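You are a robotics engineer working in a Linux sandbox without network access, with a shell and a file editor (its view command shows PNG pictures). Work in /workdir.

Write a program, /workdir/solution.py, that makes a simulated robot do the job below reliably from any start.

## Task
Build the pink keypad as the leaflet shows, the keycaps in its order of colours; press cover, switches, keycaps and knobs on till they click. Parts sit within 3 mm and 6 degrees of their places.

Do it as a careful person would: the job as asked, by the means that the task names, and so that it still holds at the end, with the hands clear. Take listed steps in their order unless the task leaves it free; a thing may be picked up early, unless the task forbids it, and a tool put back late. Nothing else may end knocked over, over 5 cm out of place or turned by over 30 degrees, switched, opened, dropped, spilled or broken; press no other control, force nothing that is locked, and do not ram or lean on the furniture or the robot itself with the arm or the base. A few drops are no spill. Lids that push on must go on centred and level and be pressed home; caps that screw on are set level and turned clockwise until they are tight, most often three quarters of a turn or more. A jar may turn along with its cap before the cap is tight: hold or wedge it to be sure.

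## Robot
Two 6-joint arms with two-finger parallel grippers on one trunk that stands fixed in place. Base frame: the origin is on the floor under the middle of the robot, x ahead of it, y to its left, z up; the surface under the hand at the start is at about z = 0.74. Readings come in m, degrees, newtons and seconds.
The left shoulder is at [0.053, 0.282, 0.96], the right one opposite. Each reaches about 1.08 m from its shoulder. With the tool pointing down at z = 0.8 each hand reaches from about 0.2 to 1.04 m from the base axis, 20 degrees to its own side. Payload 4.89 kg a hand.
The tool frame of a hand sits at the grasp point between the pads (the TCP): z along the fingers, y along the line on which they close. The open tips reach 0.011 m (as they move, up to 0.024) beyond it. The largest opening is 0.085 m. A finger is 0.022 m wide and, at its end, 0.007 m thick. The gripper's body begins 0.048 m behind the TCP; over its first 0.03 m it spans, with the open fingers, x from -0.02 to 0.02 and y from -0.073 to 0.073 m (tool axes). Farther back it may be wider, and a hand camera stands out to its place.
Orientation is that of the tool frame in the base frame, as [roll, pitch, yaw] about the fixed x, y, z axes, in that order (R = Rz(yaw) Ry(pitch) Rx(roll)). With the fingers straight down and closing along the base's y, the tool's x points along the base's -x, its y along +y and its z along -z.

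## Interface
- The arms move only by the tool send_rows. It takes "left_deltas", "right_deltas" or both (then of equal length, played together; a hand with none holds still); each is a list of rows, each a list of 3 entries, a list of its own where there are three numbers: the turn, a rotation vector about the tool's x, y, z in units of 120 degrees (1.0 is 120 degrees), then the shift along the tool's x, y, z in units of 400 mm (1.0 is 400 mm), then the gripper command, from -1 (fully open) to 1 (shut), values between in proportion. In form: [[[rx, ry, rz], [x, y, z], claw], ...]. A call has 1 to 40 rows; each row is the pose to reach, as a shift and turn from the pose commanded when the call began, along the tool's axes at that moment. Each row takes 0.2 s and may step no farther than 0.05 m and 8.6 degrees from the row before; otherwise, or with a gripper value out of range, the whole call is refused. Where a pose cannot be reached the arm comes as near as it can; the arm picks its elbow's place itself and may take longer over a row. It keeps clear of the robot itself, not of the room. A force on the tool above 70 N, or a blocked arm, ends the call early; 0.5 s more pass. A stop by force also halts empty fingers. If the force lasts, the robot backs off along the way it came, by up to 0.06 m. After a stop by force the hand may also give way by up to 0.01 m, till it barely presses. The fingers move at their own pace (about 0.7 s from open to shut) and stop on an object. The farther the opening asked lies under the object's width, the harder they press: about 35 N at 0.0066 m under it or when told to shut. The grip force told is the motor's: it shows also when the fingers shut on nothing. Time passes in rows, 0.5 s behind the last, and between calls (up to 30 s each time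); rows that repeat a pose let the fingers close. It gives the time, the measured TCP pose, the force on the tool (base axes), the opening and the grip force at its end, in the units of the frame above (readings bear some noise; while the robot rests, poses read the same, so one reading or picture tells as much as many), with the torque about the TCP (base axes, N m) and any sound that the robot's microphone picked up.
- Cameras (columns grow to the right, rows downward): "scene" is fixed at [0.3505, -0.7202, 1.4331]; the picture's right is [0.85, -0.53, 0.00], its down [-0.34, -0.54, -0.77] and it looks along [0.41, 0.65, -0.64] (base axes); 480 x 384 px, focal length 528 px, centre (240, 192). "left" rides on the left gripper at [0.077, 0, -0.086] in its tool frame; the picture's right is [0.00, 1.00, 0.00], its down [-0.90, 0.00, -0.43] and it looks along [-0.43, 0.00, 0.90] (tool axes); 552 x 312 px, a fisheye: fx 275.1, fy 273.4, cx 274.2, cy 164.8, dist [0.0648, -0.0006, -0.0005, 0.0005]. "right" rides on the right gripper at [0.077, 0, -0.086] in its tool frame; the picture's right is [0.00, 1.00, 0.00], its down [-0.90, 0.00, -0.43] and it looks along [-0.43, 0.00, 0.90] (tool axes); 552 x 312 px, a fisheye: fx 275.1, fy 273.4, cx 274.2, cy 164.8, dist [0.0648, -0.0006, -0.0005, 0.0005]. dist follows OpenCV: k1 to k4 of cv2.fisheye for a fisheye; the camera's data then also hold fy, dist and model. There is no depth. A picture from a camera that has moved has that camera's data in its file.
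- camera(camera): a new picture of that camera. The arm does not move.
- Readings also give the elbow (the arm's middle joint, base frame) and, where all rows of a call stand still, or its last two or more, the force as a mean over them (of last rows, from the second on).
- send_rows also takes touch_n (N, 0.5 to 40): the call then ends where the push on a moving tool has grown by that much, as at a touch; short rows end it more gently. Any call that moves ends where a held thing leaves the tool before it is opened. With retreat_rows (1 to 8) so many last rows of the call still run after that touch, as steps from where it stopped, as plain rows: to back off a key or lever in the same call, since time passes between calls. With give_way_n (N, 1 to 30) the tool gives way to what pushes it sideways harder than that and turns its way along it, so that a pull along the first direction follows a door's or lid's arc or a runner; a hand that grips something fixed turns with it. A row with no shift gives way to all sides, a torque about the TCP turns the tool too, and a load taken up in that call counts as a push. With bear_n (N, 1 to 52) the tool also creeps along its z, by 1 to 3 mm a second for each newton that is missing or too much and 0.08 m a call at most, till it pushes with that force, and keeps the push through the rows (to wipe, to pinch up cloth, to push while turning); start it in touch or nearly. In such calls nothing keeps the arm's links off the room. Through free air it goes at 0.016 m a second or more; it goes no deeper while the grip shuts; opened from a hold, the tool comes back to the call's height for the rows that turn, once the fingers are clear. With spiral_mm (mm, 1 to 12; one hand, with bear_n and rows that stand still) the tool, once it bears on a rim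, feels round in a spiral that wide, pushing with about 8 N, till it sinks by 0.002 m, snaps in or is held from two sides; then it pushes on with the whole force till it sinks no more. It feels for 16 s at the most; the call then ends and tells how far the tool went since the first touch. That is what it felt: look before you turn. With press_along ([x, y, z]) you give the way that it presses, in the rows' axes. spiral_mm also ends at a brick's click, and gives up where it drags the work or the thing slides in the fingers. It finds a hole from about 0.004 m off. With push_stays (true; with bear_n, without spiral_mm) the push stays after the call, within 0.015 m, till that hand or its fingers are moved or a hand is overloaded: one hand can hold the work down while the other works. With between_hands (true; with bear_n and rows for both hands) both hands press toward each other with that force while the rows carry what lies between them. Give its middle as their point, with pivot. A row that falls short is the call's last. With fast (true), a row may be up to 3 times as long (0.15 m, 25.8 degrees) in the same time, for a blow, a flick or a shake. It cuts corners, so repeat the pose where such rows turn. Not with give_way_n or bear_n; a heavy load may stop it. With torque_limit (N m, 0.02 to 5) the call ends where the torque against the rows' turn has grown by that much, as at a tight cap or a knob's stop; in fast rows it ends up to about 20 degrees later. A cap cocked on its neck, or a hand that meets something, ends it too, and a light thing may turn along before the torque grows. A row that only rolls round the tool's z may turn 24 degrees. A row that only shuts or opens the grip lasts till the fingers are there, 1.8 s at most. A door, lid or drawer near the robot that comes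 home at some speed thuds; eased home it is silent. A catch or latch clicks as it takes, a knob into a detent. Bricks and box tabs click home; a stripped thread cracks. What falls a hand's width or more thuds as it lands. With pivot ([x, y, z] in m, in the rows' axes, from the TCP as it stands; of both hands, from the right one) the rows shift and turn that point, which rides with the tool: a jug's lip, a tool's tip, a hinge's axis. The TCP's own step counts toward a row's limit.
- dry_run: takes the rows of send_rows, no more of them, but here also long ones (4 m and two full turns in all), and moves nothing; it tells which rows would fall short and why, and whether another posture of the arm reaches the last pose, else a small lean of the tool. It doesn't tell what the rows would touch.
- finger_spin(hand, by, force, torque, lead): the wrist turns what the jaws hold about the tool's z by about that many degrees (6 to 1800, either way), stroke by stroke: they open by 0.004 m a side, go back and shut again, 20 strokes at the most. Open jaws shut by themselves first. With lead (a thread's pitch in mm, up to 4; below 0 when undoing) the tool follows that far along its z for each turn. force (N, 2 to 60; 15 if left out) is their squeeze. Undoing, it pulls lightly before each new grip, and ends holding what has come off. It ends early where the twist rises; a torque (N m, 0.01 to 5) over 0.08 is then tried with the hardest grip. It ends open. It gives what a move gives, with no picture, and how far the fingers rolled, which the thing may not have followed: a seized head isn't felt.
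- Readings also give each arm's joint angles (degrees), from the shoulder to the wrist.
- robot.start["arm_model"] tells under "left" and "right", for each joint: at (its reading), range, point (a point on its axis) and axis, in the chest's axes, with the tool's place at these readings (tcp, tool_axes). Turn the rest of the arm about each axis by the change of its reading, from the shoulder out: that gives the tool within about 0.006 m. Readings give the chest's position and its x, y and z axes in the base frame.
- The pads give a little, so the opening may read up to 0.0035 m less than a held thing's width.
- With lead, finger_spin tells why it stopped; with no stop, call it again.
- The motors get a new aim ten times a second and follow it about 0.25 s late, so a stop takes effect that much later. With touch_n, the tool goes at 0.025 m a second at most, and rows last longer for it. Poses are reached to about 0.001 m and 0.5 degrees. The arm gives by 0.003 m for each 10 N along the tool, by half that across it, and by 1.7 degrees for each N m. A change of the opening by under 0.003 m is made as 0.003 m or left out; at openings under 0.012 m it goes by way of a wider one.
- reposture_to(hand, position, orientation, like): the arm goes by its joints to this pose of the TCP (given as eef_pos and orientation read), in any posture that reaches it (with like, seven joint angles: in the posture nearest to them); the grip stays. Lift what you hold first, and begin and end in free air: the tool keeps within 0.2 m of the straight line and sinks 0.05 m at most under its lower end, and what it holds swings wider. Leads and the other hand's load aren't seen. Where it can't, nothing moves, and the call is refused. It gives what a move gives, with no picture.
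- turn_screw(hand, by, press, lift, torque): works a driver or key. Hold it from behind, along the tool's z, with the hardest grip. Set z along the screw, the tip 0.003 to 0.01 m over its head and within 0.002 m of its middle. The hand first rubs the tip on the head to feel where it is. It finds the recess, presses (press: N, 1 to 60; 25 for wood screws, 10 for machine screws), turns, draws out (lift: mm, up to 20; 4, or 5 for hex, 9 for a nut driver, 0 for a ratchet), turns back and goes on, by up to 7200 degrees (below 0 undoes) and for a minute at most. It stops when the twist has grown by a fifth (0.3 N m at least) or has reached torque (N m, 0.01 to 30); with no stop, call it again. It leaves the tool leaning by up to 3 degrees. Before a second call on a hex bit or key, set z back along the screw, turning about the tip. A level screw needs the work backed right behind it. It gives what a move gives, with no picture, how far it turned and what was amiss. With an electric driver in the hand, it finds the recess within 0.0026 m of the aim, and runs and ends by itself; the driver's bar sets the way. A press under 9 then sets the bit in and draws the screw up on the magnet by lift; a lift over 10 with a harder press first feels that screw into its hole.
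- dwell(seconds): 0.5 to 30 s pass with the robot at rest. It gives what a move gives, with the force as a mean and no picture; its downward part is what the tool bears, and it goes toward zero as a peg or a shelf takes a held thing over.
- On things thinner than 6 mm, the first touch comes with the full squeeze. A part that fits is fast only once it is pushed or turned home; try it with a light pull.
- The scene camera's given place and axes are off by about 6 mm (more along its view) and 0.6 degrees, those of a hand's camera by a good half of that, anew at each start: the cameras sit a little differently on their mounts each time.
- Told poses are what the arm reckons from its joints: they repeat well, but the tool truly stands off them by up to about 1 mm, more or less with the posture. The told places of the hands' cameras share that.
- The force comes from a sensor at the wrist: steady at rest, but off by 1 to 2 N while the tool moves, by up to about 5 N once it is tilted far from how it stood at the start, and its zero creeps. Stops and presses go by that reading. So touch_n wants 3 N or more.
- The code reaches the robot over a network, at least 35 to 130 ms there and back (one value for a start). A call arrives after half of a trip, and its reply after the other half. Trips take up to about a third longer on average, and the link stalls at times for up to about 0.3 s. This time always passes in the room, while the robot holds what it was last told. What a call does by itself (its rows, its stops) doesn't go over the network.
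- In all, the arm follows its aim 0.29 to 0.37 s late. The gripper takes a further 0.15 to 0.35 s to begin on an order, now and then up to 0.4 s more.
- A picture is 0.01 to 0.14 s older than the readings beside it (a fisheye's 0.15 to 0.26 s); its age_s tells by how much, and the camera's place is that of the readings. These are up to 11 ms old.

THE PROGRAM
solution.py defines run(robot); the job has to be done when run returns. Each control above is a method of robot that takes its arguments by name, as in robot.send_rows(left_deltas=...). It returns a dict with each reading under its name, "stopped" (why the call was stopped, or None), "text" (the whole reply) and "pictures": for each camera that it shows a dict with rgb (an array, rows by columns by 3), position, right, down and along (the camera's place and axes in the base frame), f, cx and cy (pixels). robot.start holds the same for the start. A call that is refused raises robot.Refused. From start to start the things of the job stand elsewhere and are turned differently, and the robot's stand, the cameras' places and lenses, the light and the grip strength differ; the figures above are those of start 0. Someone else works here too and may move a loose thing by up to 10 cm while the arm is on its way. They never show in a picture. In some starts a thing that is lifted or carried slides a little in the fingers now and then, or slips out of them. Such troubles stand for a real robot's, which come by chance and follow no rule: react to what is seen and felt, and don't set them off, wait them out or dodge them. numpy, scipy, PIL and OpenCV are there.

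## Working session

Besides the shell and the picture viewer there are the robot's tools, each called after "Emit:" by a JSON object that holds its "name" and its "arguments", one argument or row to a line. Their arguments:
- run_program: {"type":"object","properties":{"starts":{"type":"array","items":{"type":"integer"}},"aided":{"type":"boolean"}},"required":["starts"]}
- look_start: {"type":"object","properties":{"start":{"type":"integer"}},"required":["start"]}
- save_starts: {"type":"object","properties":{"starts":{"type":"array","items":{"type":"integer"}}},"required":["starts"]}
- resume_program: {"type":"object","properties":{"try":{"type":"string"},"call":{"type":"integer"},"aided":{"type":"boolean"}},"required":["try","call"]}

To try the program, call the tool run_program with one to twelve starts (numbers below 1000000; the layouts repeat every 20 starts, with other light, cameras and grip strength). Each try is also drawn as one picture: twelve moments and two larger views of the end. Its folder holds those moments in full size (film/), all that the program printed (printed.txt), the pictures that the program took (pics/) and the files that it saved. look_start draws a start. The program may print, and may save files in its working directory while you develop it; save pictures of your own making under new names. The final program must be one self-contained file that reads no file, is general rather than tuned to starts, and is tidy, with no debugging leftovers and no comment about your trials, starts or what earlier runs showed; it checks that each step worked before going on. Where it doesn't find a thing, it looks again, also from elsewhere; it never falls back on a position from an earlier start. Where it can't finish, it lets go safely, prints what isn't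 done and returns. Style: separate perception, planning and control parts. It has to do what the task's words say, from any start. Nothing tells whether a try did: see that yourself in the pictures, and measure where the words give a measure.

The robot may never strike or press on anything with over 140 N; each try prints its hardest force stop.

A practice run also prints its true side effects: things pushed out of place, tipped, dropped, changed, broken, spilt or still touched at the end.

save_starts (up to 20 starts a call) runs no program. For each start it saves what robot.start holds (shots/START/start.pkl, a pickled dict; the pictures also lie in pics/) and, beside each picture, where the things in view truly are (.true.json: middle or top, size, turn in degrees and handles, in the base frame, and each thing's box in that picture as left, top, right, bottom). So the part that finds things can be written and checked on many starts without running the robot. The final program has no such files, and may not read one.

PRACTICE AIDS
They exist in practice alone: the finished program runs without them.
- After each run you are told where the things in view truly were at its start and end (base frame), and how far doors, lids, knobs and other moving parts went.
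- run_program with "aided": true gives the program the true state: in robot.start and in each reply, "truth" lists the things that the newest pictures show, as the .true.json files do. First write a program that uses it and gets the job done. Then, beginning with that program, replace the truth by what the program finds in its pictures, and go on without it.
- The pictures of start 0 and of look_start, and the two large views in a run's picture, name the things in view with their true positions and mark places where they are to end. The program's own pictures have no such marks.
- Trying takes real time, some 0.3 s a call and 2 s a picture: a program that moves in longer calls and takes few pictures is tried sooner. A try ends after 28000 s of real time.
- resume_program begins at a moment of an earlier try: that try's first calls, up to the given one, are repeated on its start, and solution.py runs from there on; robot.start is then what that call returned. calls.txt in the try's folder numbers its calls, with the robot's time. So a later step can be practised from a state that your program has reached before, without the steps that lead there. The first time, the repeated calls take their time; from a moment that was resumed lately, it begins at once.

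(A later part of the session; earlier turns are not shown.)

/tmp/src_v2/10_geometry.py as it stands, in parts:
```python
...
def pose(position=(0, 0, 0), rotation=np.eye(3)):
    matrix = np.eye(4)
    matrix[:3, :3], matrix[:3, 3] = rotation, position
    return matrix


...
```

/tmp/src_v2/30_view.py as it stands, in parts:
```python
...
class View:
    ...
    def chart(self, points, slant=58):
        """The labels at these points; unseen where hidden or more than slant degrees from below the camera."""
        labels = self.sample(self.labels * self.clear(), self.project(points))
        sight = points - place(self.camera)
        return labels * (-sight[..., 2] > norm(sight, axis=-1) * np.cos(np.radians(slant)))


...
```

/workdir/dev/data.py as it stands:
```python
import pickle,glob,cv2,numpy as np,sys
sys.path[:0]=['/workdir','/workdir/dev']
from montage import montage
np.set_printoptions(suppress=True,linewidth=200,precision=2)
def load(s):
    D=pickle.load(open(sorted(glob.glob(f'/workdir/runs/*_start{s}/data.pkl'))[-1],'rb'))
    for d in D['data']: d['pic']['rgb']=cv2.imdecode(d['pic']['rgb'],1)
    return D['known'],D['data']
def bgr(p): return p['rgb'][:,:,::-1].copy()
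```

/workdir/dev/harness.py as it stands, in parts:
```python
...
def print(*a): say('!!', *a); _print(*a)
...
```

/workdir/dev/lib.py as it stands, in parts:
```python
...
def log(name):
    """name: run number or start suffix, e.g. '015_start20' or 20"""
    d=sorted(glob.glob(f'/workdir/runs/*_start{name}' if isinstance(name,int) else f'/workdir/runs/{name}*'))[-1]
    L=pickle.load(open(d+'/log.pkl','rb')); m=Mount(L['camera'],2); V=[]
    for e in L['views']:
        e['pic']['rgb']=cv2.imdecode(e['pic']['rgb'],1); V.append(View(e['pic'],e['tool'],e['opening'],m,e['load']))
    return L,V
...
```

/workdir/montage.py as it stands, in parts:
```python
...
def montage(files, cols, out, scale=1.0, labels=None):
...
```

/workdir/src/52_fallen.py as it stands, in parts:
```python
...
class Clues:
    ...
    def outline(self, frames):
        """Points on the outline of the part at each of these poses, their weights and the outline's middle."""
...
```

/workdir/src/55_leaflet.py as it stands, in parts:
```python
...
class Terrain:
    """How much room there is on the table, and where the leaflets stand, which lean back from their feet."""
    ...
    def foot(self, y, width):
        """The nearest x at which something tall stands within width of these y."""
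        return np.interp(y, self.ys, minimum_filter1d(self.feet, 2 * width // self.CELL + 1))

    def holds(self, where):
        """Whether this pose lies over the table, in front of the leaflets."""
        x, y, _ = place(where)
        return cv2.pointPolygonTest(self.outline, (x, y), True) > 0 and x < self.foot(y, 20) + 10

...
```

Emit:
{"name": "run_program", "arguments": {
  "starts": [40,41,42,43,44,45,46,47,48,49],
  "aided": true
}}

```text
start 40: the program ran to its end; ended at 822 s after 524 calls; force stops 0; side effects: none; picture: runs/028_start40/film.png
truly, at the start (base frame, m): keypad case middle [0.704, -0.101, 0.75], turned -88.0 degrees; keypad battery middle [0.728, -0.279, 0.745], turned -3.0 degrees; keypad board middle [0.531, 0.033, 0.75], turned -145.0 degrees; keypad cover middle [0.62, -0.1, 0.746], turned -90.0 degrees; key switch middle [0.655, 0.107, 0.748], turned 141.0 degrees; white keycap middle [0.505, -0.113, 0.745], turned 86.0 degrees; key switch middle [0.706, 0.045, 0.748], turned 90.0 degrees; yellow keycap middle [0.547, -0.111, 0.745], turned 161.0 degrees; key switch middle [0.672, 0.063, 0.748], turned -24.0 degrees; teal keycap middle [0.931, -0.372, 0.745], turned -1.0 degrees; key switch middle [0.829, 0.213, 0.748], turned -95.0 degrees; purple keycap middle [0.682, -0.336, 0.745], turned 155.0 degrees; key switch middle [0.768, -0.027, 0.748], turned -71.0 degrees; red keycap middle [0.555, -0.065, 0.745], turned 157.0 degrees; key switch middle [0.752, 0.071, 0.748], turned -104.0 degrees; green keycap middle [0.779, -0.211, 0.745], turned 73.0 degrees
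truly, at the end (base frame, m): keypad case middle [0.703, -0.101, 0.75], turned -88.0 degrees; keypad battery middle [0.705, -0.1, 0.75], turned -88.0 degrees; keypad board middle [0.705, -0.1, 0.766], turned -87.0 degrees; keypad cover middle [0.705, -0.101, 0.758], turned -88.0 degrees; key switch middle [0.705, -0.09, 0.766], turned -177.0 degrees; white keycap middle [0.703, -0.046, 0.775], turned -91.0 degrees; key switch middle [0.706, -0.112, 0.766], turned -88.0 degrees; yellow keycap middle [0.704, -0.068, 0.775], turned 164.0 degrees; key switch middle [0.703, -0.046, 0.766], turned 3.0 degrees; teal keycap middle [0.705, -0.09, 0.775], turned 31.0 degrees; key switch middle [0.708, -0.156, 0.766], turned -87.0 degrees; purple keycap middle [0.706, -0.112, 0.775], turned -22.0 degrees; key switch middle [0.704, -0.068, 0.766], turned -87.0 degrees; red keycap middle [0.707, -0.134, 0.775], turned 160.0 degrees; key switch middle [0.707, -0.134, 0.766], turned -87.0 degrees; green keycap middle [0.655, -0.511, 0.749], turned 73.0 degrees
green keycap: it slipped out of the fingers
Stopped because no green keycap was found. Not done: green keycap, knob, knob.
END done 14 real 515

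start 41: the program ran to its end; ended at 919 s after 562 calls; force stops 0; side effects: none; picture: runs/028_start41/film.png
truly, at the start (base frame, m): keypad case middle [0.661, -0.071, 0.75], turned -91.0 degrees; keypad battery middle [0.409, -0.23, 0.745], turned 129.0 degrees; keypad board middle [0.468, -0.046, 0.759], turned -111.0 degrees; keypad cover middle [0.587, -0.079, 0.746], turned -91.0 degrees; key switch middle [0.734, -0.105, 0.748], turned -24.0 degrees; white keycap middle [0.686, -0.296, 0.745], turned 42.0 degrees; key switch middle [0.782, -0.052, 0.748], turned -72.0 degrees; yellow keycap middle [0.798, -0.301, 0.745], turned 5.0 degrees; key switch middle [0.62, 0.21, 0.748], turned -177.0 degrees; teal keycap middle [0.833, -0.346, 0.745], turned 145.0 degrees; key switch middle [0.386, 0.063, 0.748], turned -160.0 degrees; purple keycap middle [0.619, -0.256, 0.745], turned 84.0 degrees; key switch middle [0.717, 0.082, 0.748], turned 43.0 degrees; red keycap middle [0.676, -0.218, 0.745], turned 104.0 degrees; green keycap middle [0.7, -0.369, 0.745], turned 30.0 degrees; silver knob middle [0.743, -0.191, 0.748], turned 45.0 degrees
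truly, at the end (base frame, m): keypad case middle [0.661, -0.071, 0.75], turned -91.0 degrees; keypad battery middle [0.664, -0.071, 0.75], turned 89.0 degrees; keypad board middle [0.664, -0.071, 0.766], turned -90.0 degrees; keypad cover middle [0.664, -0.071, 0.758], turned -91.0 degrees; key switch middle [0.663, -0.126, 0.766], turned -1.0 degrees; white keycap middle [0.664, -0.016, 0.775], turned -139.0 degrees; key switch middle [0.664, -0.082, 0.766], turned 89.0 degrees; yellow keycap middle [0.664, -0.038, 0.775], turned 98.0 degrees; key switch middle [0.664, -0.016, 0.766], turned 179.0 degrees; teal keycap middle [0.664, -0.06, 0.775], turned -156.0 degrees; key switch middle [0.664, -0.06, 0.766], turned 179.0 degrees; purple keycap middle [0.664, -0.082, 0.775], turned -97.0 degrees; key switch middle [0.664, -0.038, 0.766], turned -1.0 degrees; red keycap middle [0.663, -0.104, 0.775], turned 102.0 degrees; green keycap middle [0.663, -0.126, 0.775], turned 29.0 degrees; silver knob middle [0.664, 0.012, 0.775], turned -135.0 degrees
board: it was not lying in its seat
knob: the arm fell short
END done 17 real 567

start 42: the program ran to its end; ended at 893 s after 533 calls; force stops 0; side effects: none; picture: runs/028_start42/film.png
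truly, at the start (base frame, m): keypad case middle [0.692, -0.068, 0.75], turned -94.0 degrees; keypad battery middle [0.786, -0.266, 0.745], turned 0.0 degrees; keypad board middle [0.492, 0.187, 0.757], turned -167.0 degrees; keypad cover middle [0.492, 0.006, 0.746], turned 79.0 degrees; key switch middle [0.719, -0.26, 0.748], turned 137.0 degrees; white keycap middle [0.986, -0.302, 0.745], turned -14.0 degrees; key switch middle [0.816, -0.06, 0.748], turned -14.0 degrees; yellow keycap middle [0.59, -0.267, 0.745], turned -85.0 degrees; key switch middle [0.747, 0.084, 0.748], turned 32.0 degrees; teal keycap middle [0.798, -0.205, 0.745], turned -157.0 degrees; key switch middle [0.547, 0.17, 0.748], turned -38.0 degrees; purple keycap middle [0.851, -0.292, 0.745], turned 115.0 degrees; key switch middle [0.495, 0.163, 0.748], turned 12.0 degrees; red keycap middle [0.616, -0.143, 0.745], turned 38.0 degrees; key switch middle [0.503, 0.288, 0.748], turned 115.0 degrees; green keycap middle [0.753, -0.221, 0.745], turned -89.0 degrees
truly, at the end (base frame, m): keypad case middle [0.692, -0.068, 0.75], turned -96.0 degrees; keypad battery middle [0.694, -0.068, 0.75], turned -96.0 degrees; keypad board middle [0.695, -0.068, 0.766], turned -96.0 degrees; keypad cover middle [0.694, -0.068, 0.758], turned -96.0 degrees; key switch middle [0.7, -0.013, 0.766], turned -5.0 degrees; white keycap middle [0.7, -0.013, 0.775], turned -140.0 degrees; key switch middle [0.695, -0.057, 0.766], turned -6.0 degrees; yellow keycap middle [0.698, -0.035, 0.775], turned -102.0 degrees; key switch middle [0.698, -0.035, 0.766], turned -6.0 degrees; teal keycap middle [0.695, -0.057, 0.775], turned -162.0 degrees; key switch middle [0.689, -0.123, 0.766], turned -95.0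 degrees; purple keycap middle [0.693, -0.079, 0.775], turned -101.0 degrees; key switch middle [0.691, -0.101, 0.766], turned 174.0 degrees; red keycap middle [0.691, -0.101, 0.775], turned 32.0 degrees; key switch middle [0.693, -0.079, 0.766], turned -96.0 degrees; green keycap middle [0.689, -0.123, 0.775], turned -95.0 degrees
Stopped because the knob has fallen out of reach. Not done: knob.
END done 16 real 534

start 43: the program ran to its end; ended at 1016 s after 669 calls; force stops 0; side effects: none; picture: runs/028_start43/film.png
truly, at the start (base frame, m): keypad case middle [0.752, -0.121, 0.75], turned -86.0 degrees; keypad battery middle [0.94, -0.377, 0.745], turned -160.0 degrees; keypad board middle [0.722, 0.099, 0.753], turned -19.0 degrees; keypad cover middle [0.671, -0.079, 0.746], turned -90.0 degrees; key switch middle [0.834, -0.055, 0.748], turned -157.0 degrees; white keycap middle [0.578, -0.123, 0.745], turned 97.0 degrees; key switch middle [0.523, 0.114, 0.748], turned 89.0 degrees; yellow keycap middle [0.752, -0.34, 0.745], turned 167.0 degrees; key switch middle [0.728, 0.193, 0.748], turned -18.0 degrees; teal keycap middle [0.865, -0.115, 0.745], turned 167.0 degrees; key switch middle [0.575, -0.233, 0.748], turned -112.0 degrees; purple keycap middle [0.837, -0.256, 0.745], turned -10.0 degrees; key switch middle [0.67, 0.157, 0.748], turned 40.0 degrees; red keycap middle [0.713, -0.386, 0.745], turned 81.0 degrees; key switch middle [0.847, -0.188, 0.748], turned -85.0 degrees; green keycap middle [0.845, -0.357, 0.745], turned 106.0 degrees
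truly, at the end (base frame, m): keypad case middle [0.753, -0.123, 0.75], turned -86.0 degrees; keypad battery middle [0.756, -0.123, 0.75], turned -86.0 degrees; keypad board middle [0.756, -0.123, 0.766], turned -86.0 degrees; keypad cover middle [0.756, -0.123, 0.758], turned -86.0 degrees; key switch middle [0.758, -0.156, 0.766], turned -176.0 degrees; white keycap middle [0.752, -0.068, 0.775], turned -79.0 degrees; key switch middle [0.752, -0.068, 0.766], turned 94.0 degrees; yellow keycap middle [0.753, -0.09, 0.775], turned 143.0 degrees; key switch middle [0.756, -0.134, 0.766], turned 94.0 degrees; teal keycap middle [0.755, -0.112, 0.775], turned 155.0 degrees; key switch middle [0.755, -0.112, 0.766], turned -86.0 degrees; purple keycap middle [0.756, -0.134, 0.775], turned 129.0 degrees; key switch middle [0.753, -0.09, 0.766], turned 4.0 degrees; red keycap middle [0.758, -0.156, 0.775], turned 70.0 degrees; key switch middle [0.759, -0.178, 0.766], turned -86.0 degrees; green keycap middle [0.759, -0.178, 0.775], turned 110.0 degrees
board: the arm fell short
board: it did not go in
board: it did not go in
yellow keycap: it slipped out of the fingers
END done 17 real 619

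start 44: the program ran to its end; ended at 783 s after 479 calls; force stops 0; side effects: none; picture: runs/028_start44/film.png
truly, at the start (base frame, m): keypad case middle [0.759, -0.054, 0.75], turned 89.0 degrees; keypad battery middle [0.746, -0.206, 0.745], turned -108.0 degrees; keypad board middle [0.67, 0.166, 0.75], turned -179.0 degrees; keypad cover middle [0.554, -0.062, 0.746], turned -8.0 degrees; key switch middle [0.703, 0.062, 0.748], turned 133.0 degrees; white keycap middle [0.85, -0.268, 0.745], turned 64.0 degrees; key switch middle [0.841, 0.16, 0.748], turned 52.0 degrees; yellow keycap middle [0.675, -0.271, 0.745], turned -41.0 degrees; key switch middle [0.863, -0.073, 0.748], turned 157.0 degrees; teal keycap middle [0.721, -0.307, 0.745], turned 30.0 degrees; key switch middle [0.631, 0.086, 0.748], turned -139.0 degrees; purple keycap middle [0.95, -0.383, 0.745], turned -91.0 degrees; key switch middle [0.674, -0.143, 0.748], turned 177.0 degrees; red keycap middle [0.881, -0.343, 0.745], turned 108.0 degrees; key switch middle [0.696, 0.019, 0.748], turned -87.0 degrees; green keycap middle [0.58, -0.164, 0.745], turned -30.0 degrees
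truly, at the end (base frame, m): keypad case middle [0.76, -0.054, 0.75], turned 89.0 degrees; keypad battery middle [0.758, -0.054, 0.75], turned -91.0 degrees; keypad board middle [0.757, -0.054, 0.766], turned 89.0 degrees; keypad cover middle [0.758, -0.054, 0.758], turned 89.0 degrees; key switch middle [0.758, -0.043, 0.766], turned -91.0 degrees; white keycap middle [0.757, -0.108, 0.775], turned -118.0 degrees; key switch middle [0.759, 0.001, 0.766], turned 178.0 degrees; yellow keycap middle [0.757, -0.087, 0.775], turned -126.0 degrees; key switch middle [0.759, -0.021, 0.766], turned 179.0 degrees; teal keycap middle [0.758, -0.065, 0.775], turned 29.0 degrees; key switch middle [0.758, -0.065, 0.766], turned 179.0 degrees; purple keycap middle [0.758, -0.043, 0.775], turned 73.0 degrees; key switch middle [0.757, -0.108, 0.766], turned 179.0 degrees; red keycap middle [0.759, -0.021, 0.775], turned -178.0 degrees; key switch middle [0.757, -0.087, 0.766], turned -91.0 degrees; green keycap middle [0.759, 0.001, 0.775], turned -32.0 degrees
END done 17 real 489

start 45: the program ran to its end; ended at 764 s after 490 calls; force stops 0; side effects: none; picture: runs/028_start45/film.png
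truly, at the start (base frame, m): keypad case middle [0.593, -0.134, 0.75], turned -92.0 degrees; keypad battery middle [0.675, -0.344, 0.745], turned 27.0 degrees; keypad board middle [0.446, 0.09, 0.75], turned 179.0 degrees; keypad cover middle [0.409, -0.153, 0.746], turned -105.0 degrees; key switch middle [0.57, 0.066, 0.748], turned 165.0 degrees; white keycap middle [0.615, -0.289, 0.745], turned 140.0 degrees; key switch middle [0.663, 0.116, 0.748], turned 145.0 degrees; yellow keycap middle [0.546, -0.382, 0.745], turned 75.0 degrees; key switch middle [0.523, -0.041, 0.748], turned 165.0 degrees; teal keycap middle [0.662, -0.026, 0.745], turned 153.0 degrees; key switch middle [0.632, 0.157, 0.748], turned 90.0 degrees; purple keycap middle [0.667, -0.452, 0.745], turned -121.0 degrees; key switch middle [0.71, 0.112, 0.748], turned 148.0 degrees; red keycap middle [0.691, -0.134, 0.745], turned -123.0 degrees; key switch middle [0.582, 0.002, 0.748], turned -137.0 degrees; green keycap middle [0.483, -0.382, 0.745], turned 126.0 degrees
truly, at the end (base frame, m): keypad case middle [0.593, -0.134, 0.75], turned -91.0 degrees; keypad battery middle [0.596, -0.135, 0.75], turned -91.0 degrees; keypad board middle [0.595, -0.134, 0.766], turned -91.0 degrees; keypad cover middle [0.596, -0.135, 0.758], turned -91.0 degrees; key switch middle [0.595, -0.146, 0.766], turned -1.0 degrees; white keycap middle [0.597, -0.08, 0.775], turned -41.0 degrees; key switch middle [0.596, -0.124, 0.766], turned 179.0 degrees; yellow keycap middle [0.596, -0.102, 0.775], turned 60.0 degrees; key switch middle [0.597, -0.08, 0.766], turned 179.0 degrees; teal keycap middle [0.596, -0.124, 0.775], turned 152.0 degrees; key switch middle [0.596, -0.102, 0.766], turned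 89.0 degrees; purple keycap middle [0.595, -0.146, 0.775], turned 58.0 degrees; key switch middle [0.595, -0.168, 0.766], turned 179.0 degrees; red keycap middle [0.595, -0.168, 0.775], turned -124.0 degrees; key switch middle [0.595, -0.19, 0.766], turned 179.0 degrees; green keycap middle [0.595, -0.19, 0.775], turned 126.0 degrees
END done 17 real 479

start 46: the program ran to its end; ended at 877 s after 534 calls; force stops 0; side effects: none; picture: runs/028_start46/film.png
truly, at the start (base frame, m): keypad case middle [0.685, -0.092, 0.75], turned 91.0 degrees; keypad battery middle [0.785, -0.263, 0.745], turned -14.0 degrees; keypad board middle [0.751, 0.131, 0.754], turned -58.0 degrees; keypad cover middle [0.493, 0.172, 0.746], turned 123.0 degrees; key switch middle [0.491, -0.041, 0.748], turned 70.0 degrees; white keycap middle [0.452, -0.307, 0.745], turned 102.0 degrees; key switch middle [0.652, 0.224, 0.748], turned 65.0 degrees; yellow keycap middle [0.602, 0.013, 0.745], turned -175.0 degrees; key switch middle [0.456, -0.037, 0.748], turned 156.0 degrees; teal keycap middle [0.574, -0.313, 0.745], turned 8.0 degrees; key switch middle [0.555, 0.041, 0.748], turned -144.0 degrees; purple keycap middle [0.46, -0.133, 0.745], turned -155.0 degrees; key switch middle [0.531, -0.009, 0.748], turned 170.0 degrees; red keycap middle [0.79, -0.038, 0.745], turned 171.0 degrees; key switch middle [0.575, -0.087, 0.748], turned -21.0 degrees; green keycap middle [0.657, -0.353, 0.745], turned 73.0 degrees
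truly, at the end (base frame, m): keypad case middle [0.686, -0.091, 0.75], turned 90.0 degrees; keypad battery middle [0.683, -0.091, 0.75], turned 90.0 degrees; keypad board middle [0.683, -0.092, 0.766], turned 90.0 degrees; keypad cover middle [0.683, -0.091, 0.758], turned 90.0 degrees; key switch middle [0.683, -0.058, 0.766], turned 90.0 degrees; white keycap middle [0.684, -0.146, 0.775], turned -77.0 degrees; key switch middle [0.683, -0.102, 0.766], turned -89.0 degrees; yellow keycap middle [0.683, -0.124, 0.775], turned 39.0 degrees; key switch middle [0.683, -0.08, 0.766], turned 0.0 degrees; teal keycap middle [0.683, -0.102, 0.775], turned 9.0 degrees; key switch middle [0.683, -0.036, 0.766], turned -180.0 degrees; purple keycap middle [0.683, -0.08, 0.775], turned 26.0 degrees; key switch middle [0.683, -0.124, 0.766], turned -179.0 degrees; red keycap middle [0.683, -0.058, 0.775], turned -68.0 degrees; key switch middle [0.684, -0.146, 0.766], turned -179.0 degrees; green keycap middle [0.683, -0.036, 0.775], turned 75.0 degrees
switch: it slipped out of the fingers
END done 17 real 531

start 47: the program ran to its end; ended at 721 s after 462 calls; force stops 0; side effects: none; picture: runs/028_start47/film.png
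truly, at the start (base frame, m): keypad case middle [0.609, -0.129, 0.75], turned -86.0 degrees; keypad battery middle [0.716, -0.167, 0.745], turned 40.0 degrees; keypad board middle [0.455, 0.017, 0.75], turned 18.0 degrees; keypad cover middle [0.526, -0.171, 0.746], turned -89.0 degrees; key switch middle [0.505, 0.177, 0.748], turned 152.0 degrees; white keycap middle [0.758, -0.274, 0.745], turned 38.0 degrees; key switch middle [0.389, -0.158, 0.748], turned 164.0 degrees; yellow keycap middle [0.625, -0.353, 0.745], turned -71.0 degrees; key switch middle [0.73, -0.118, 0.748], turned 175.0 degrees; teal keycap middle [0.42, -0.279, 0.745], turned -123.0 degrees; key switch middle [0.391, -0.195, 0.748], turned 154.0 degrees; purple keycap middle [0.878, -0.41, 0.745], turned 18.0 degrees; key switch middle [0.405, -0.112, 0.748], turned -40.0 degrees; red keycap middle [0.725, -0.442, 0.745], turned -128.0 degrees; key switch middle [0.564, 0.108, 0.748], turned 55.0 degrees; green keycap middle [0.449, -0.158, 0.745], turned -157.0 degrees
truly, at the end (base frame, m): keypad case middle [0.61, -0.13, 0.75], turned -87.0 degrees; keypad battery middle [0.613, -0.13, 0.75], turned 94.0 degrees; keypad board middle [0.613, -0.129, 0.766], turned -87.0 degrees; keypad cover middle [0.613, -0.129, 0.758], turned -87.0 degrees; key switch middle [0.612, -0.118, 0.766], turned -176.0 degrees; white keycap middle [0.609, -0.074, 0.775], turned 147.0 degrees; key switch middle [0.613, -0.14, 0.766], turned 3.0 degrees; yellow keycap middle [0.611, -0.096, 0.775], turned -66.0 degrees; key switch middle [0.616, -0.184, 0.766], turned -176.0 degrees; teal keycap middle [0.612, -0.118, 0.775], turned -119.0 degrees; key switch middle [0.615, -0.162, 0.766], turned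 -177.0 degrees; purple keycap middle [0.613, -0.14, 0.775], turned -128.0 degrees; key switch middle [0.611, -0.096, 0.766], turned 4.0 degrees; red keycap middle [0.615, -0.162, 0.775], turned -124.0 degrees; key switch middle [0.609, -0.074, 0.766], turned 94.0 degrees; green keycap middle [0.616, -0.184, 0.775], turned -153.0 degrees
END done 17 real 457

start 48: the program ran to its end; ended at 804 s after 510 calls; force stops 0; side effects: none; picture: runs/028_start48/film.png
truly, at the start (base frame, m): keypad case middle [0.647, -0.01, 0.75], turned 88.0 degrees; keypad battery middle [0.694, -0.161, 0.745], turned -8.0 degrees; keypad board middle [0.672, 0.18, 0.75], turned -170.0 degrees; keypad cover middle [0.491, -0.165, 0.746], turned 59.0 degrees; key switch middle [0.493, 0.056, 0.748], turned 123.0 degrees; white keycap middle [0.678, -0.232, 0.745], turned -11.0 degrees; key switch middle [0.564, 0.08, 0.748], turned 50.0 degrees; yellow keycap middle [0.64, -0.352, 0.745], turned 162.0 degrees; key switch middle [0.446, -0.025, 0.748], turned 119.0 degrees; teal keycap middle [0.612, -0.217, 0.745], turned -54.0 degrees; key switch middle [0.664, 0.226, 0.748], turned -92.0 degrees; purple keycap middle [0.745, -0.073, 0.745], turned 163.0 degrees; key switch middle [0.697, 0.224, 0.748], turned -13.0 degrees; red keycap middle [0.483, -0.299, 0.745], turned -132.0 degrees; key switch middle [0.451, 0.173, 0.748], turned 130.0 degrees; green keycap middle [0.777, -0.237, 0.745], turned 153.0 degrees
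truly, at the end (base frame, m): keypad case middle [0.647, -0.011, 0.75], turned 88.0 degrees; keypad battery middle [0.645, -0.011, 0.75], turned 89.0 degrees; keypad board middle [0.645, -0.011, 0.766], turned 88.0 degrees; keypad cover middle [0.645, -0.011, 0.758], turned 88.0 degrees; key switch middle [0.645, 0.0, 0.766], turned -92.0 degrees; white keycap middle [0.643, -0.066, 0.775], turned 167.0 degrees; key switch middle [0.645, -0.022, 0.766], turned 88.0 degrees; yellow keycap middle [0.644, -0.044, 0.775], turned 161.0 degrees; key switch middle [0.646, 0.044, 0.766], turned 88.0 degrees; teal keycap middle [0.645, -0.022, 0.775], turned -57.0 degrees; key switch middle [0.646, 0.022, 0.766], turned 179.0 degrees; purple keycap middle [0.645, 0.0, 0.775], turned -4.0 degrees; key switch middle [0.644, -0.044, 0.766], turned -2.0 degrees; red keycap middle [0.646, 0.022, 0.775], turned -134.0 degrees; key switch middle [0.643, -0.066, 0.766], turned -92.0 degrees; green keycap middle [0.646, 0.044, 0.775], turned 150.0 degrees
END done 17 real 506

start 49: the program ran to its end; ended at 1647 s after 982 calls; force stops 0; side effects: none; picture: runs/028_start49/film.png
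truly, at the start (base frame, m): keypad case middle [0.784, -0.144, 0.75], turned -88.0 degrees; keypad battery middle [0.854, -0.396, 0.745], turned -144.0 degrees; keypad board middle [0.558, 0.001, 0.75], turned -88.0 degrees; keypad cover middle [0.67, -0.149, 0.746], turned -88.0 degrees; key switch middle [0.614, 0.02, 0.748], turned 44.0 degrees; white keycap middle [0.865, -0.128, 0.745], turned -171.0 degrees; key switch middle [0.675, -0.002, 0.748], turned 147.0 degrees; yellow keycap middle [0.583, -0.335, 0.745], turned 79.0 degrees; key switch middle [0.623, 0.098, 0.748], turned 64.0 degrees; teal keycap middle [0.84, -0.306, 0.745], turned 99.0 degrees; key switch middle [0.789, 0.053, 0.748], turned -19.0 degrees; purple keycap middle [0.693, -0.303, 0.745], turned -151.0 degrees; key switch middle [0.807, 0.137, 0.748], turned -104.0 degrees; red keycap middle [0.734, 0.025, 0.745], turned -170.0 degrees; key switch middle [0.595, -0.038, 0.748], turned 169.0 degrees; green keycap middle [0.648, -0.299, 0.745], turned 90.0 degrees
truly, at the end (base frame, m): keypad case middle [0.784, -0.144, 0.75], turned -93.0 degrees; keypad battery middle [0.786, -0.144, 0.75], turned 87.0 degrees; keypad board middle [0.786, -0.144, 0.766], turned -93.0 degrees; keypad cover middle [0.786, -0.144, 0.758], turned -93.0 degrees; key switch middle [0.786, -0.155, 0.766], turned 177.0 degrees; white keycap middle [0.789, -0.09, 0.775], turned 17.0 degrees; key switch middle [0.789, -0.089, 0.766], turned 177.0 degrees; yellow keycap middle [0.788, -0.111, 0.775], turned 79.0 degrees; key switch middle [0.787, -0.133, 0.766], turned 87.0 degrees; teal keycap middle [0.787, -0.133, 0.775], turned 66.0 degrees; key switch middle [0.783, -0.199, 0.766], turned -3.0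 degrees; purple keycap middle [0.786, -0.155, 0.775], turned 26.0 degrees; key switch middle [0.784, -0.177, 0.766], turned -94.0 degrees; red keycap middle [0.784, -0.177, 0.775], turned -173.0 degrees; key switch middle [0.788, -0.111, 0.766], turned 177.0 degrees; green keycap middle [0.783, -0.199, 0.775], turned 86.0 degrees
board: the arm fell short
knob: the fingers did not close on it
knob: the fingers did not close on it
knob: the fingers did not close on it
knob: the fingers did not close on it
knob: the fingers did not close on it
knob: the fingers did not close on it
END done 17 real 912
```

```bash
cd /workdir; python3 dev/rep.py 028 | sed 's/\(sw| \)\+/sw.. /g' | cut -c1-1500; grep -h -B3 "fell short" runs/028*/trace.txt | sed 's/time:.*left_elbow[^]]*\]\?//' | cut -c1-200
```

```text
028_start40 laid(0.83 0.3) ba| laid(0.67 1.4) bo| F T co| sw.. none(v76) none(v77) whke| yeke| teke| puke| reke| 
  DROP(c414) <c414 v100 green keycap: it slipped out of the fingers> S n0 S n0 S n0 <c522 v151 Stopped because no green keycap was found. Not done: green keycap, knob, knob.> <c524 v151 END done 14 real 515>
028_start41 laid(0.87 0.7) ba| rest(board 0.84 748 6) rest(board 0.87 749 5) laid(0.76 5.1) <c111 v41 board: it was not lying in its seat> S laid(0.65 1.0) bo| F T co| sw.. whke| yeke| teke| puke| reke| grke| none(v118) none(v121) kn| <c495 v127 knob: the arm fell short> none(v128) S n16 [T.73 t0/e320 t0 v141] [T.37 t90/e203 t0 v144] kn| <c562 v152 END done 17 real 567>
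028_start42 laid(0.81 0.5) ba| rest(board 0.60 742 4) rest(board 0.91 748 22) laid(0.65 0.5) bo| T F co| sw.. S n17 [T.34 t0/e1 t0 v80] [T.34 t0/e0 t0 v84] sw.. none(v94) none(v95) whke| yeke| teke| puke| reke| grke| kn| none(v127) none(v128) S n19 [T.37 t90 true? v144] <c530 v144 Stopped because the knob has fallen out of reach. Not done: knob.> <c533 v144 END done 16 real 534>
028_start43 laid(0.79 1.9) ba| rest(board 0.88 742 4) <c98 v37 board: the arm fell short> S <c142 v51 board: it did not go in> S <c194 v68 board: it did not go in> S laid(0.66 1.7) bo| F T co| sw.. SP sw.. SP sw.. whke| 
  DROP(c464) <c464 v129 yellow keycap: it slipped out of the fingers> S n6 [T.71 t0/e1 t0 v142] yeke| teke| puke| reke| grke| kn| kn| <c669 v182 END done 17 real 619>
028_start44 laid(0.76 0.6) ba| laid(0.62 1.1) bo| F T co| sw.. none(v79) whke| yeke| teke| puke| reke| grke| kn| none(v109) kn| <c479 v117 END done 17 real 489>
028_start45 laid(0.80 0.5) ba| laid(0.58 1.2) bo| rest(cover 0.93 740 4) F T rest(cover 0.92 740 4) co| sw.. SP sw.. SP sw.. none(v80) whke| yeke| teke| puke| reke| grke| kn| none(v109) kn| <c490 v120 END done 17 real 479>
028_start46 laid(0.83 0.6) ba| rest(board 0.88 745 5) laid(0.66 1.1) bo| T F co| sw.. 
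  DROP(c215) <c215 v61 switch: it slipped out of the fingers> S n10 [T.43 t0/e1 t0 v74] sw.. SP sw.. whke| yeke| teke| puke| reke| grke| none(v127) kn| kn| <c534 v139 END done 17 real 531>
028_start47 laid(0.78 0.8) ba| laid(0.64 1.6) bo| F T co| SP sw.. SP sw.. none(v72) none(v73) whke| yeke| teke| puke| reke| grke| kn| kn| <c462 v112 END done 17 real 457>
028_start48 laid(0.88 0.8) ba| laid(0.64 0.9) bo| T F co| sw.. none(v74) whke| none(v81) S n2 [T.60 t0/e1 t0 v94] yeke| teke| puke| reke| grke| kn| kn| <c510 v129 END done 17 real 506>
028_start49 laid(0.80 0.7) ba| rest(board 0.73 740 2) rest(board 0.76 740 1) <c94 v36 board: the arm fell short> S laid(0.58 0.7) bo| F T co| sw.. SP sw.. SP sw.. none(v92) whke| yeke| teke| puke| reke| grke| none(v117) none(v118) S n17 [T.31 t90 true? v131] [T.33 t90 true? v135] <c503 v135 knob: did not close on it> S n18 [T.33 t90 true? v148] [K.36 t110 true? v156] [K.35 t116 true? v160] [K.34 t110 true? v164] <c572 v164 knob: did not close on it> S n20 [T.32 t90 true? v177] [T.31 t90 true? v181] [K.35 t111 true? v185] [K.34 t77 true? v189] [K.34 t70 true? v193] <c642 v193 knob: did not close on it> S n20 [T.34 t90 true? v206] [T.37 t90 true? v210] [K.37 t118 true? v214] [K.35 t91 true? v218] [K.34 t69 true? v222] <c711 v222 knob: did not close on it> S n18 [T.33 t90 true? v235] [T.36 t90 true? v239] [K.37 t120 true? v243] [K.35 t102 true? v247] [K.33 t81 true? v251] <c781 v251 knob: did not close on it> S n24 [T.35 t90 true? v264] [T.31 t90 true? v268] [K.36 t105 true? v272] [K.34 t124 true? v276] [K.32 t72 true? v280] <c851 v280 knob: did not close on it> S n23 [K.37 t106 true? v301] [K.36 t118 true? v305] [K.33 t119 true? v309] kn| kn| <c982 v324 END done 17 real 912>
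[800 c494 v127]    send {} z 818.8 err [3.95 7.05 0.29] F [-0.8, 0.4, 1.3] w 30.8 
[802 c495 v127] TEXT [434.8 343.8 818.9] 81.2 167.7983856133329 
[802 c495 v127]    send {} z 818.9 err [-89.37 -10.13 -19.65] F [-0.9, 0.2, 0.8] w 30.8 
[802 c495 v127] !! knob: the arm fell short
--
[161 c97 v37] measure_keypad True [ 0.6   0.22 -0.58  0.03] last view q 0.87 n 245 [ 0.   -0.   -0.01]
[162 c98 v37] TEXT [ 748.7 -201.2  818.3] -177.70000000000002 179.7763932930691  r [7.0, 41.7, 0.0, 81.9, 123.8, 90.1, -175.3]
[162 c98 v37]    send {} z 818.3 err [-11.41  -3.89   0.69] F [-0.3, -0.4, -0.6] w 11.9 
[162 c98 v37] !! board: the arm fell short
--
[155 c92 v36] in_fingers [ -0.04 -83.06  26.55] w 12.0
[158 c94 v36] TEXT [ 729.9 -214.8  818.9] -178.4 179.50000000000088  [6.2, 39.3, 0.0, 86.2, 125.5, 90.5, -175.4]
[158 c94 v36]    send {} z 818.9 err [-14.55 -14.53  -0.15] F [-0.2, 0.4, -0.5] w 12.0 
[158 c94 v36] !! board: the arm fell short
```

```bash
cd /workdir; for s in 41 42 49; do grep -E "knob|strays" runs/028_start$s/trace.txt | head -12 | cut -c1-260; done; cd dev; cat > z9.py <<'P'
from lib import *
ims=[];lab=[]
for run,idx in (('028_start42',(127,128,144)),('028_start49',(117,118,135)),('028_start41',(118,121,127))):
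    L,V=log(run)
    for i in idx: ims.append(V[i].rgb[:,:,::-1]); lab.append(f'{run[-2:]} v{i}')
    K={}
    for e in L['views']:
        for t in e['truth'] or []:
            if 'knob' in t['name']: K[str(t['centre'])]=1
    print(run,list(K))
montage(ims,3,'../viz/a.png',.85,lab)
P
rm -f ../viz/a.png; python3 z9.py
```

```text
[736 c458 v118] close_estimate knob NONE at [ 685.93 -296.17  735.88]
[739 c460 v119] close_estimate knob [ 637.42 -211.14  739.75] yaw 0.0 tilt 0.0 moved 0.4 
[744 c465 v121] close_estimate knob NONE at [ 637.42 -211.14  739.75]
[748 c467 v122] close_estimate knob [ 743.34 -191.16  739.96] yaw -0.0 tilt 0.0 moved 0.4 
[781 c487 v125] install === knob -83 done
[785 c489 v126] close_estimate knob [572.87 371.37 740.63] yaw -0.0 tilt 0.0 moved 4.0 true d[  91.13 -359.37] foot 0.767 tilt 0
[793 c492 v127] close_estimate knob [571.79 370.02 740.3 ] yaw 0.0 tilt 0.0 moved 1.7 true d[  92.21 -358.02] foot 0.767 tilt 0
[802 c495 v127] !! knob: the arm fell short
[808 c499 v128] close_estimate knob NONE at [ 435.69 -108.54  740.16]
[830 c517 v137] strays 16 [array([ 620., -302.]), array([ 684., -166.]), array([686., -86.]), array([688.,  26.]), array([646.,  30.]), array([688., -64.]), array([ 642., -166.]), array([ 684., -112.]), array([646., -80.]), array([648., -96.]), array([650., -4
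[872 c534 v145] close_estimate knob [ 617.45 -303.73  739.77] yaw -0.0 tilt 0.0 moved 0.1 true d[ 46.55 315.73] foot 0.767 tilt 0
[901 c552 v148] install === knob 83 done
[440 c267 v76] strays 17 [array([696., -56.]), array([694., -78.]), array([698., -34.]), array([700., -10.]), array([492., 162.]), array([544., 170.]), array([910., 342.]), array([682.,  26.]), array([ 296., -282.]), array([672.,  12.]), array([ 968., -384.]),
[778 c470 v123] close_estimate knob [646.91 119.34 740.01] yaw 0.0 tilt 0.0 moved 0.7 
[812 c490 v126] install === knob -83 done
[815 c492 v127] close_estimate knob NONE at [ 767.03 -162.71  739.64]
[826 c496 v128] close_estimate knob NONE at [ 979.94 -302.09  740.15]
[851 c515 v137] strays 19 [array([ 704., -164.]), array([720.,  28.]), array([ 672., -162.]), array([686.,  30.]), array([676., -88.]), array([ 674., -112.]), array([680., -36.]), array([ 710., -134.]), array([678., -58.]), array([ 714., -104.]), array([680., 
[886 c530 v144] !! Stopped because the knob has fallen out of reach. Not done: knob.
[708 c461 v117] close_estimate knob NONE at [ 795.58 -338.07  739.39]
[711 c463 v118] close_estimate knob NONE at [ 862.99 -127.58  736.92]
[736 c482 v127] strays 17 [array([766., -48.]), array([ 774., -238.]), array([ 822., -166.]), array([796., -46.]), array([ 802., -240.]), array([910., 344.]), array([758., -90.]), array([ 914., -322.]), array([ 762., -142.]), array([ 766., -182.]), array([ 820
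[781 c503 v135] !! knob: the fingers did not close on it
[803 c523 v144] strays 18 [array([ 938., -304.]), array([926., 108.]), array([766., -48.]), array([ 776., -238.]), array([ 814., -168.]), array([800., -46.]), array([ 798., -240.]), array([ 818., -202.]), array([ 766., -184.]), array([ 762., -138.]), array([76
[908 c572 v164] !! knob: the fingers did not close on it
[930 c592 v173] strays 20 [array([934., 108.]), array([ 932., -306.]), array([ 816., -194.]), array([ 814., -170.]), array([ 774., -238.]), array([766., -48.]), array([ 816., -146.]), array([ 800., -240.]), array([798., -46.]), array([ 820., -234.]), array([ 8
[1038 c642 v193] !! knob: the fingers did not close on it
[1061 c662 v202] strays 20 [array([928., 108.]), array([ 936., -304.]), array([818., -48.]), array([ 822., -116.]), array([ 822., -168.]), array([ 816., -188.]), array([ 774., -238.]), array([766., -48.]), array([820., -90.]), array([ 822., -142.]), array([ 80
[1166 c711 v222] !! knob: the fingers did not close on it
[1188 c731 v231] strays 18 [array([ 938., -302.]), array([928., 108.]), array([ 814., -162.]), array([ 816., -190.]), array([ 814., -144.]), array([810., -46.]), array([ 816., -210.]), array([ 776., -238.]), array([ 814., -126.]), array([770., -46.]), array([ 
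[1297 c781 v251] !! knob: the fingers did not close on it
028_start42 []
028_start49 []
028_start41 ['[0.743, -0.191, 0.748]', '[0.664, 0.012, 0.775]']
```

View /workdir/viz/a.png

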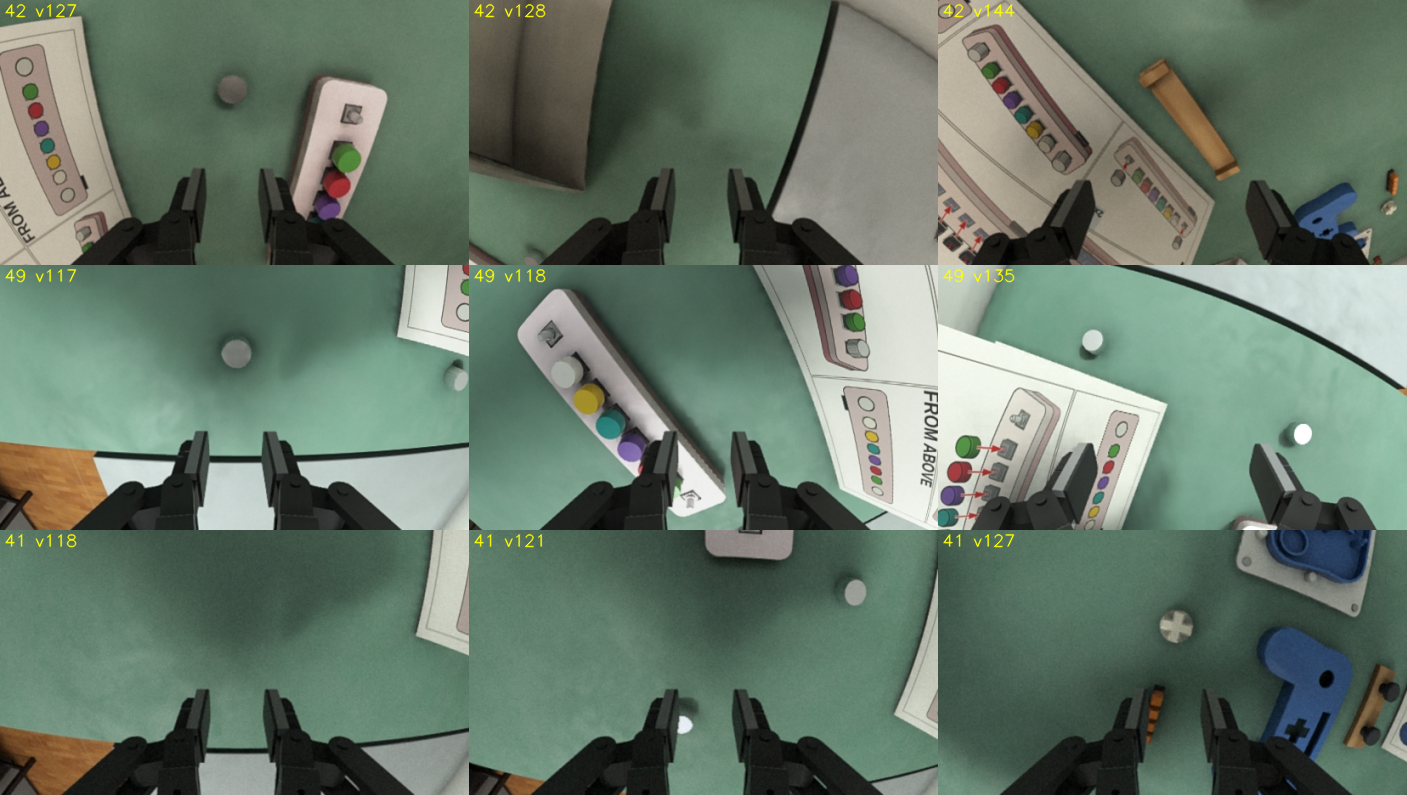

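```bash
cd /workdir; grep -E " v(3[5-9]|4[0-1])\]" runs/028_start41/trace.txt | cut -c1-170 | grep -v "refit\|best_grip"; echo; grep -E " v(4[7-9]|5[01]|6[4-8])\]" runs/028_start43/trace.txt | cut -c1-170| grep -v "refit\|best_grip"; cd dev; cat > z9.py <<'P'
from lib import *
ims=[];lab=[]
L,V=log('028_start40'); p=np.array([655,-511,749.])
for i in (101,102,103): ims.append(V[i].rgb[:,:,::-1]); lab.append(f'40 v{i}')
for name,vs in (('first',V[:9]),('now',V[101:110])):
    print(name,[int(v.chart(p.reshape(1,1,3))[0,0]) for v in vs])
t=Terrain(V[101:110],740); print(t.holds(pose(p)),t.foot(-511,20),t.outline.reshape(-1,2).tolist())
for run,idx in (('028_start41',(36,38,40)),('028_start43',(50,51,68))):
    L,V=log(run)
    for i in idx: ims.append(V[i].rgb[:,:,::-1]); lab.append(f'{run[-2:]} v{i}')
montage(ims,3,'../viz/a.png',.85,lab)
P
rm -f ../viz/a.png; python3 z9.py
```

```text
[151 c88 v35]    send {'touch_n': 5} z 781.8 err [-0.33  0.2  -0.05] F [0.1, 0.7, 1.0] w 24.9 
[153 c89 v35] in_fingers [ 0.38 82.71 27.41] w 12.0
[157 c92 v36] measure_keypad True [-0.09  0.39  0.07 -0.07] last view q 0.96 n 271 [-0.  0.  0.]
[160 c95 v37] measure_keypad True [ 0.03 -0.03 -0.01  0.01] last view q 0.93 n 125 [ 0.15 -0.11  0.01]
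[162 c96 v37] settle [ 0.05 -0.13 -0.33  0.1   0.1   0.09]
[165 c97 v37]    send {'touch_n': 4.0} z 783.1 err [-0.05 -0.32 -2.93] F [-0.1, 1.0, 0.7] w 12.0 stop
[165 c97 v37] touch foot -1.07 over seat
[181 c107 v41] measure_keypad True [ 0.   -0.32  0.37  0.  ] last view q 0.63 n 107 [-1.11  0.02 -0.01]
[181 c107 v41] fit_laid q 0.76 err 5.1 [-0.    0.91  1.86 -0.63  1.59 -0.53]
[188 c109 v41]    send {'touch_n': 5} z 784.4 err [-0.14  0.02 -0.32] F [0.1, 0.9, 0.2] w 18.8 
[190 c110 v41] in_fingers [ 0.5  83.07 27.36] w 12.0
[191 c111 v41] !! board: it was not lying in its seat

[198 c124 v47] survey 
[198 c124 v47] fit_resting board q 0.89 z 739 tilt 0 False
[203 c126 v48] close_estimate board [475.17 -20.33 740.08] yaw -88.0 tilt 0.5 moved 0.5 true d[-0.17  0.33] foot 0.74 tilt 0
[207 c130 v49]    send {'touch_n': 5} z 767.4 err [ 0.17  0.02 -0.15] F [0.0, -0.9, -0.3] w 23.0 
[209 c131 v49] in_fingers [ 0.19 82.96 26.78] w 11.9
[213 c134 v50] measure_keypad True [-0.56 -0.4  -0.07  0.01] last view q 0.94 n 266 [-0.01 -0.    0.  ]
[216 c137 v51] measure_keypad True [ 0.03 -0.01  0.04 -0.02] last view q 0.75 n 101 [ 0.07  0.   -0.07]
[222 c141 v51] settle [ 0.14 -0.43  0.02  0.2  -0.   -0.09]
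[224 c142 v51]    send {'touch_n': 4.0} z 791.2 err [  0.37  -0.82 -11.78] F [0.2, -0.5, 0.7] w 6.1 stop
[224 c142 v51] touch foot 7.49 over seat
[224 c142 v51] !! board: it did not go in
[263 c173 v64] survey 
[263 c173 v64] fit_resting board q 0.84 z 739 tilt 2 False
[269 c176 v65] close_estimate board [ 595.34 -354.69  740.15] yaw 3.7 tilt 0.4 moved 0.6 true d[-0.34  0.69] foot 0.74 tilt 0
[273 c180 v66]    send {'touch_n': 5} z 767.7 err [ 0.19 -0.38 -0.3 ] F [0.1, -0.7, -0.2] w 23.0 
[275 c181 v66] in_fingers [-0.31 83.21 27.75] w 11.9
[286 c186 v67] measure_keypad True [ 1.22  0.45 -0.15 -0.17] last view q 0.81 n 228 [-0.  0.  0.]
[288 c189 v68] measure_keypad True [ 0.   -0.01  0.08  0.03] last view q 0.51 n 70 [ 0.04 -0.09  0.04]
[295 c193 v68] settle [-0.02  0.22  0.01  0.   -0.    0.17]
[297 c194 v68]    send {'touch_n': 4.0} z 792.1 err [  0.09   0.03 -11.79] F [0.3, -0.3, 0.7] w 6.1 stop
[297 c194 v68] touch foot 7.79 over seat
[297 c194 v68] !! board: it did not go in
first [0, 2, 2, 2, 2, 2, 0, 0, 0]
now [0, 8, 8, 0, 8, 8, 0, 0, 0]
False 1115.0 [[1095.0, 320.0], [890.0, 475.0], [300.0, 475.0], [295.0, 470.0], [295.0, -280.0], [300.0, -425.0], [310.0, -430.0], [600.0, -435.0], [1070.0, -435.0], [1090.0, -430.0], [1095.0, -425.0]]
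```

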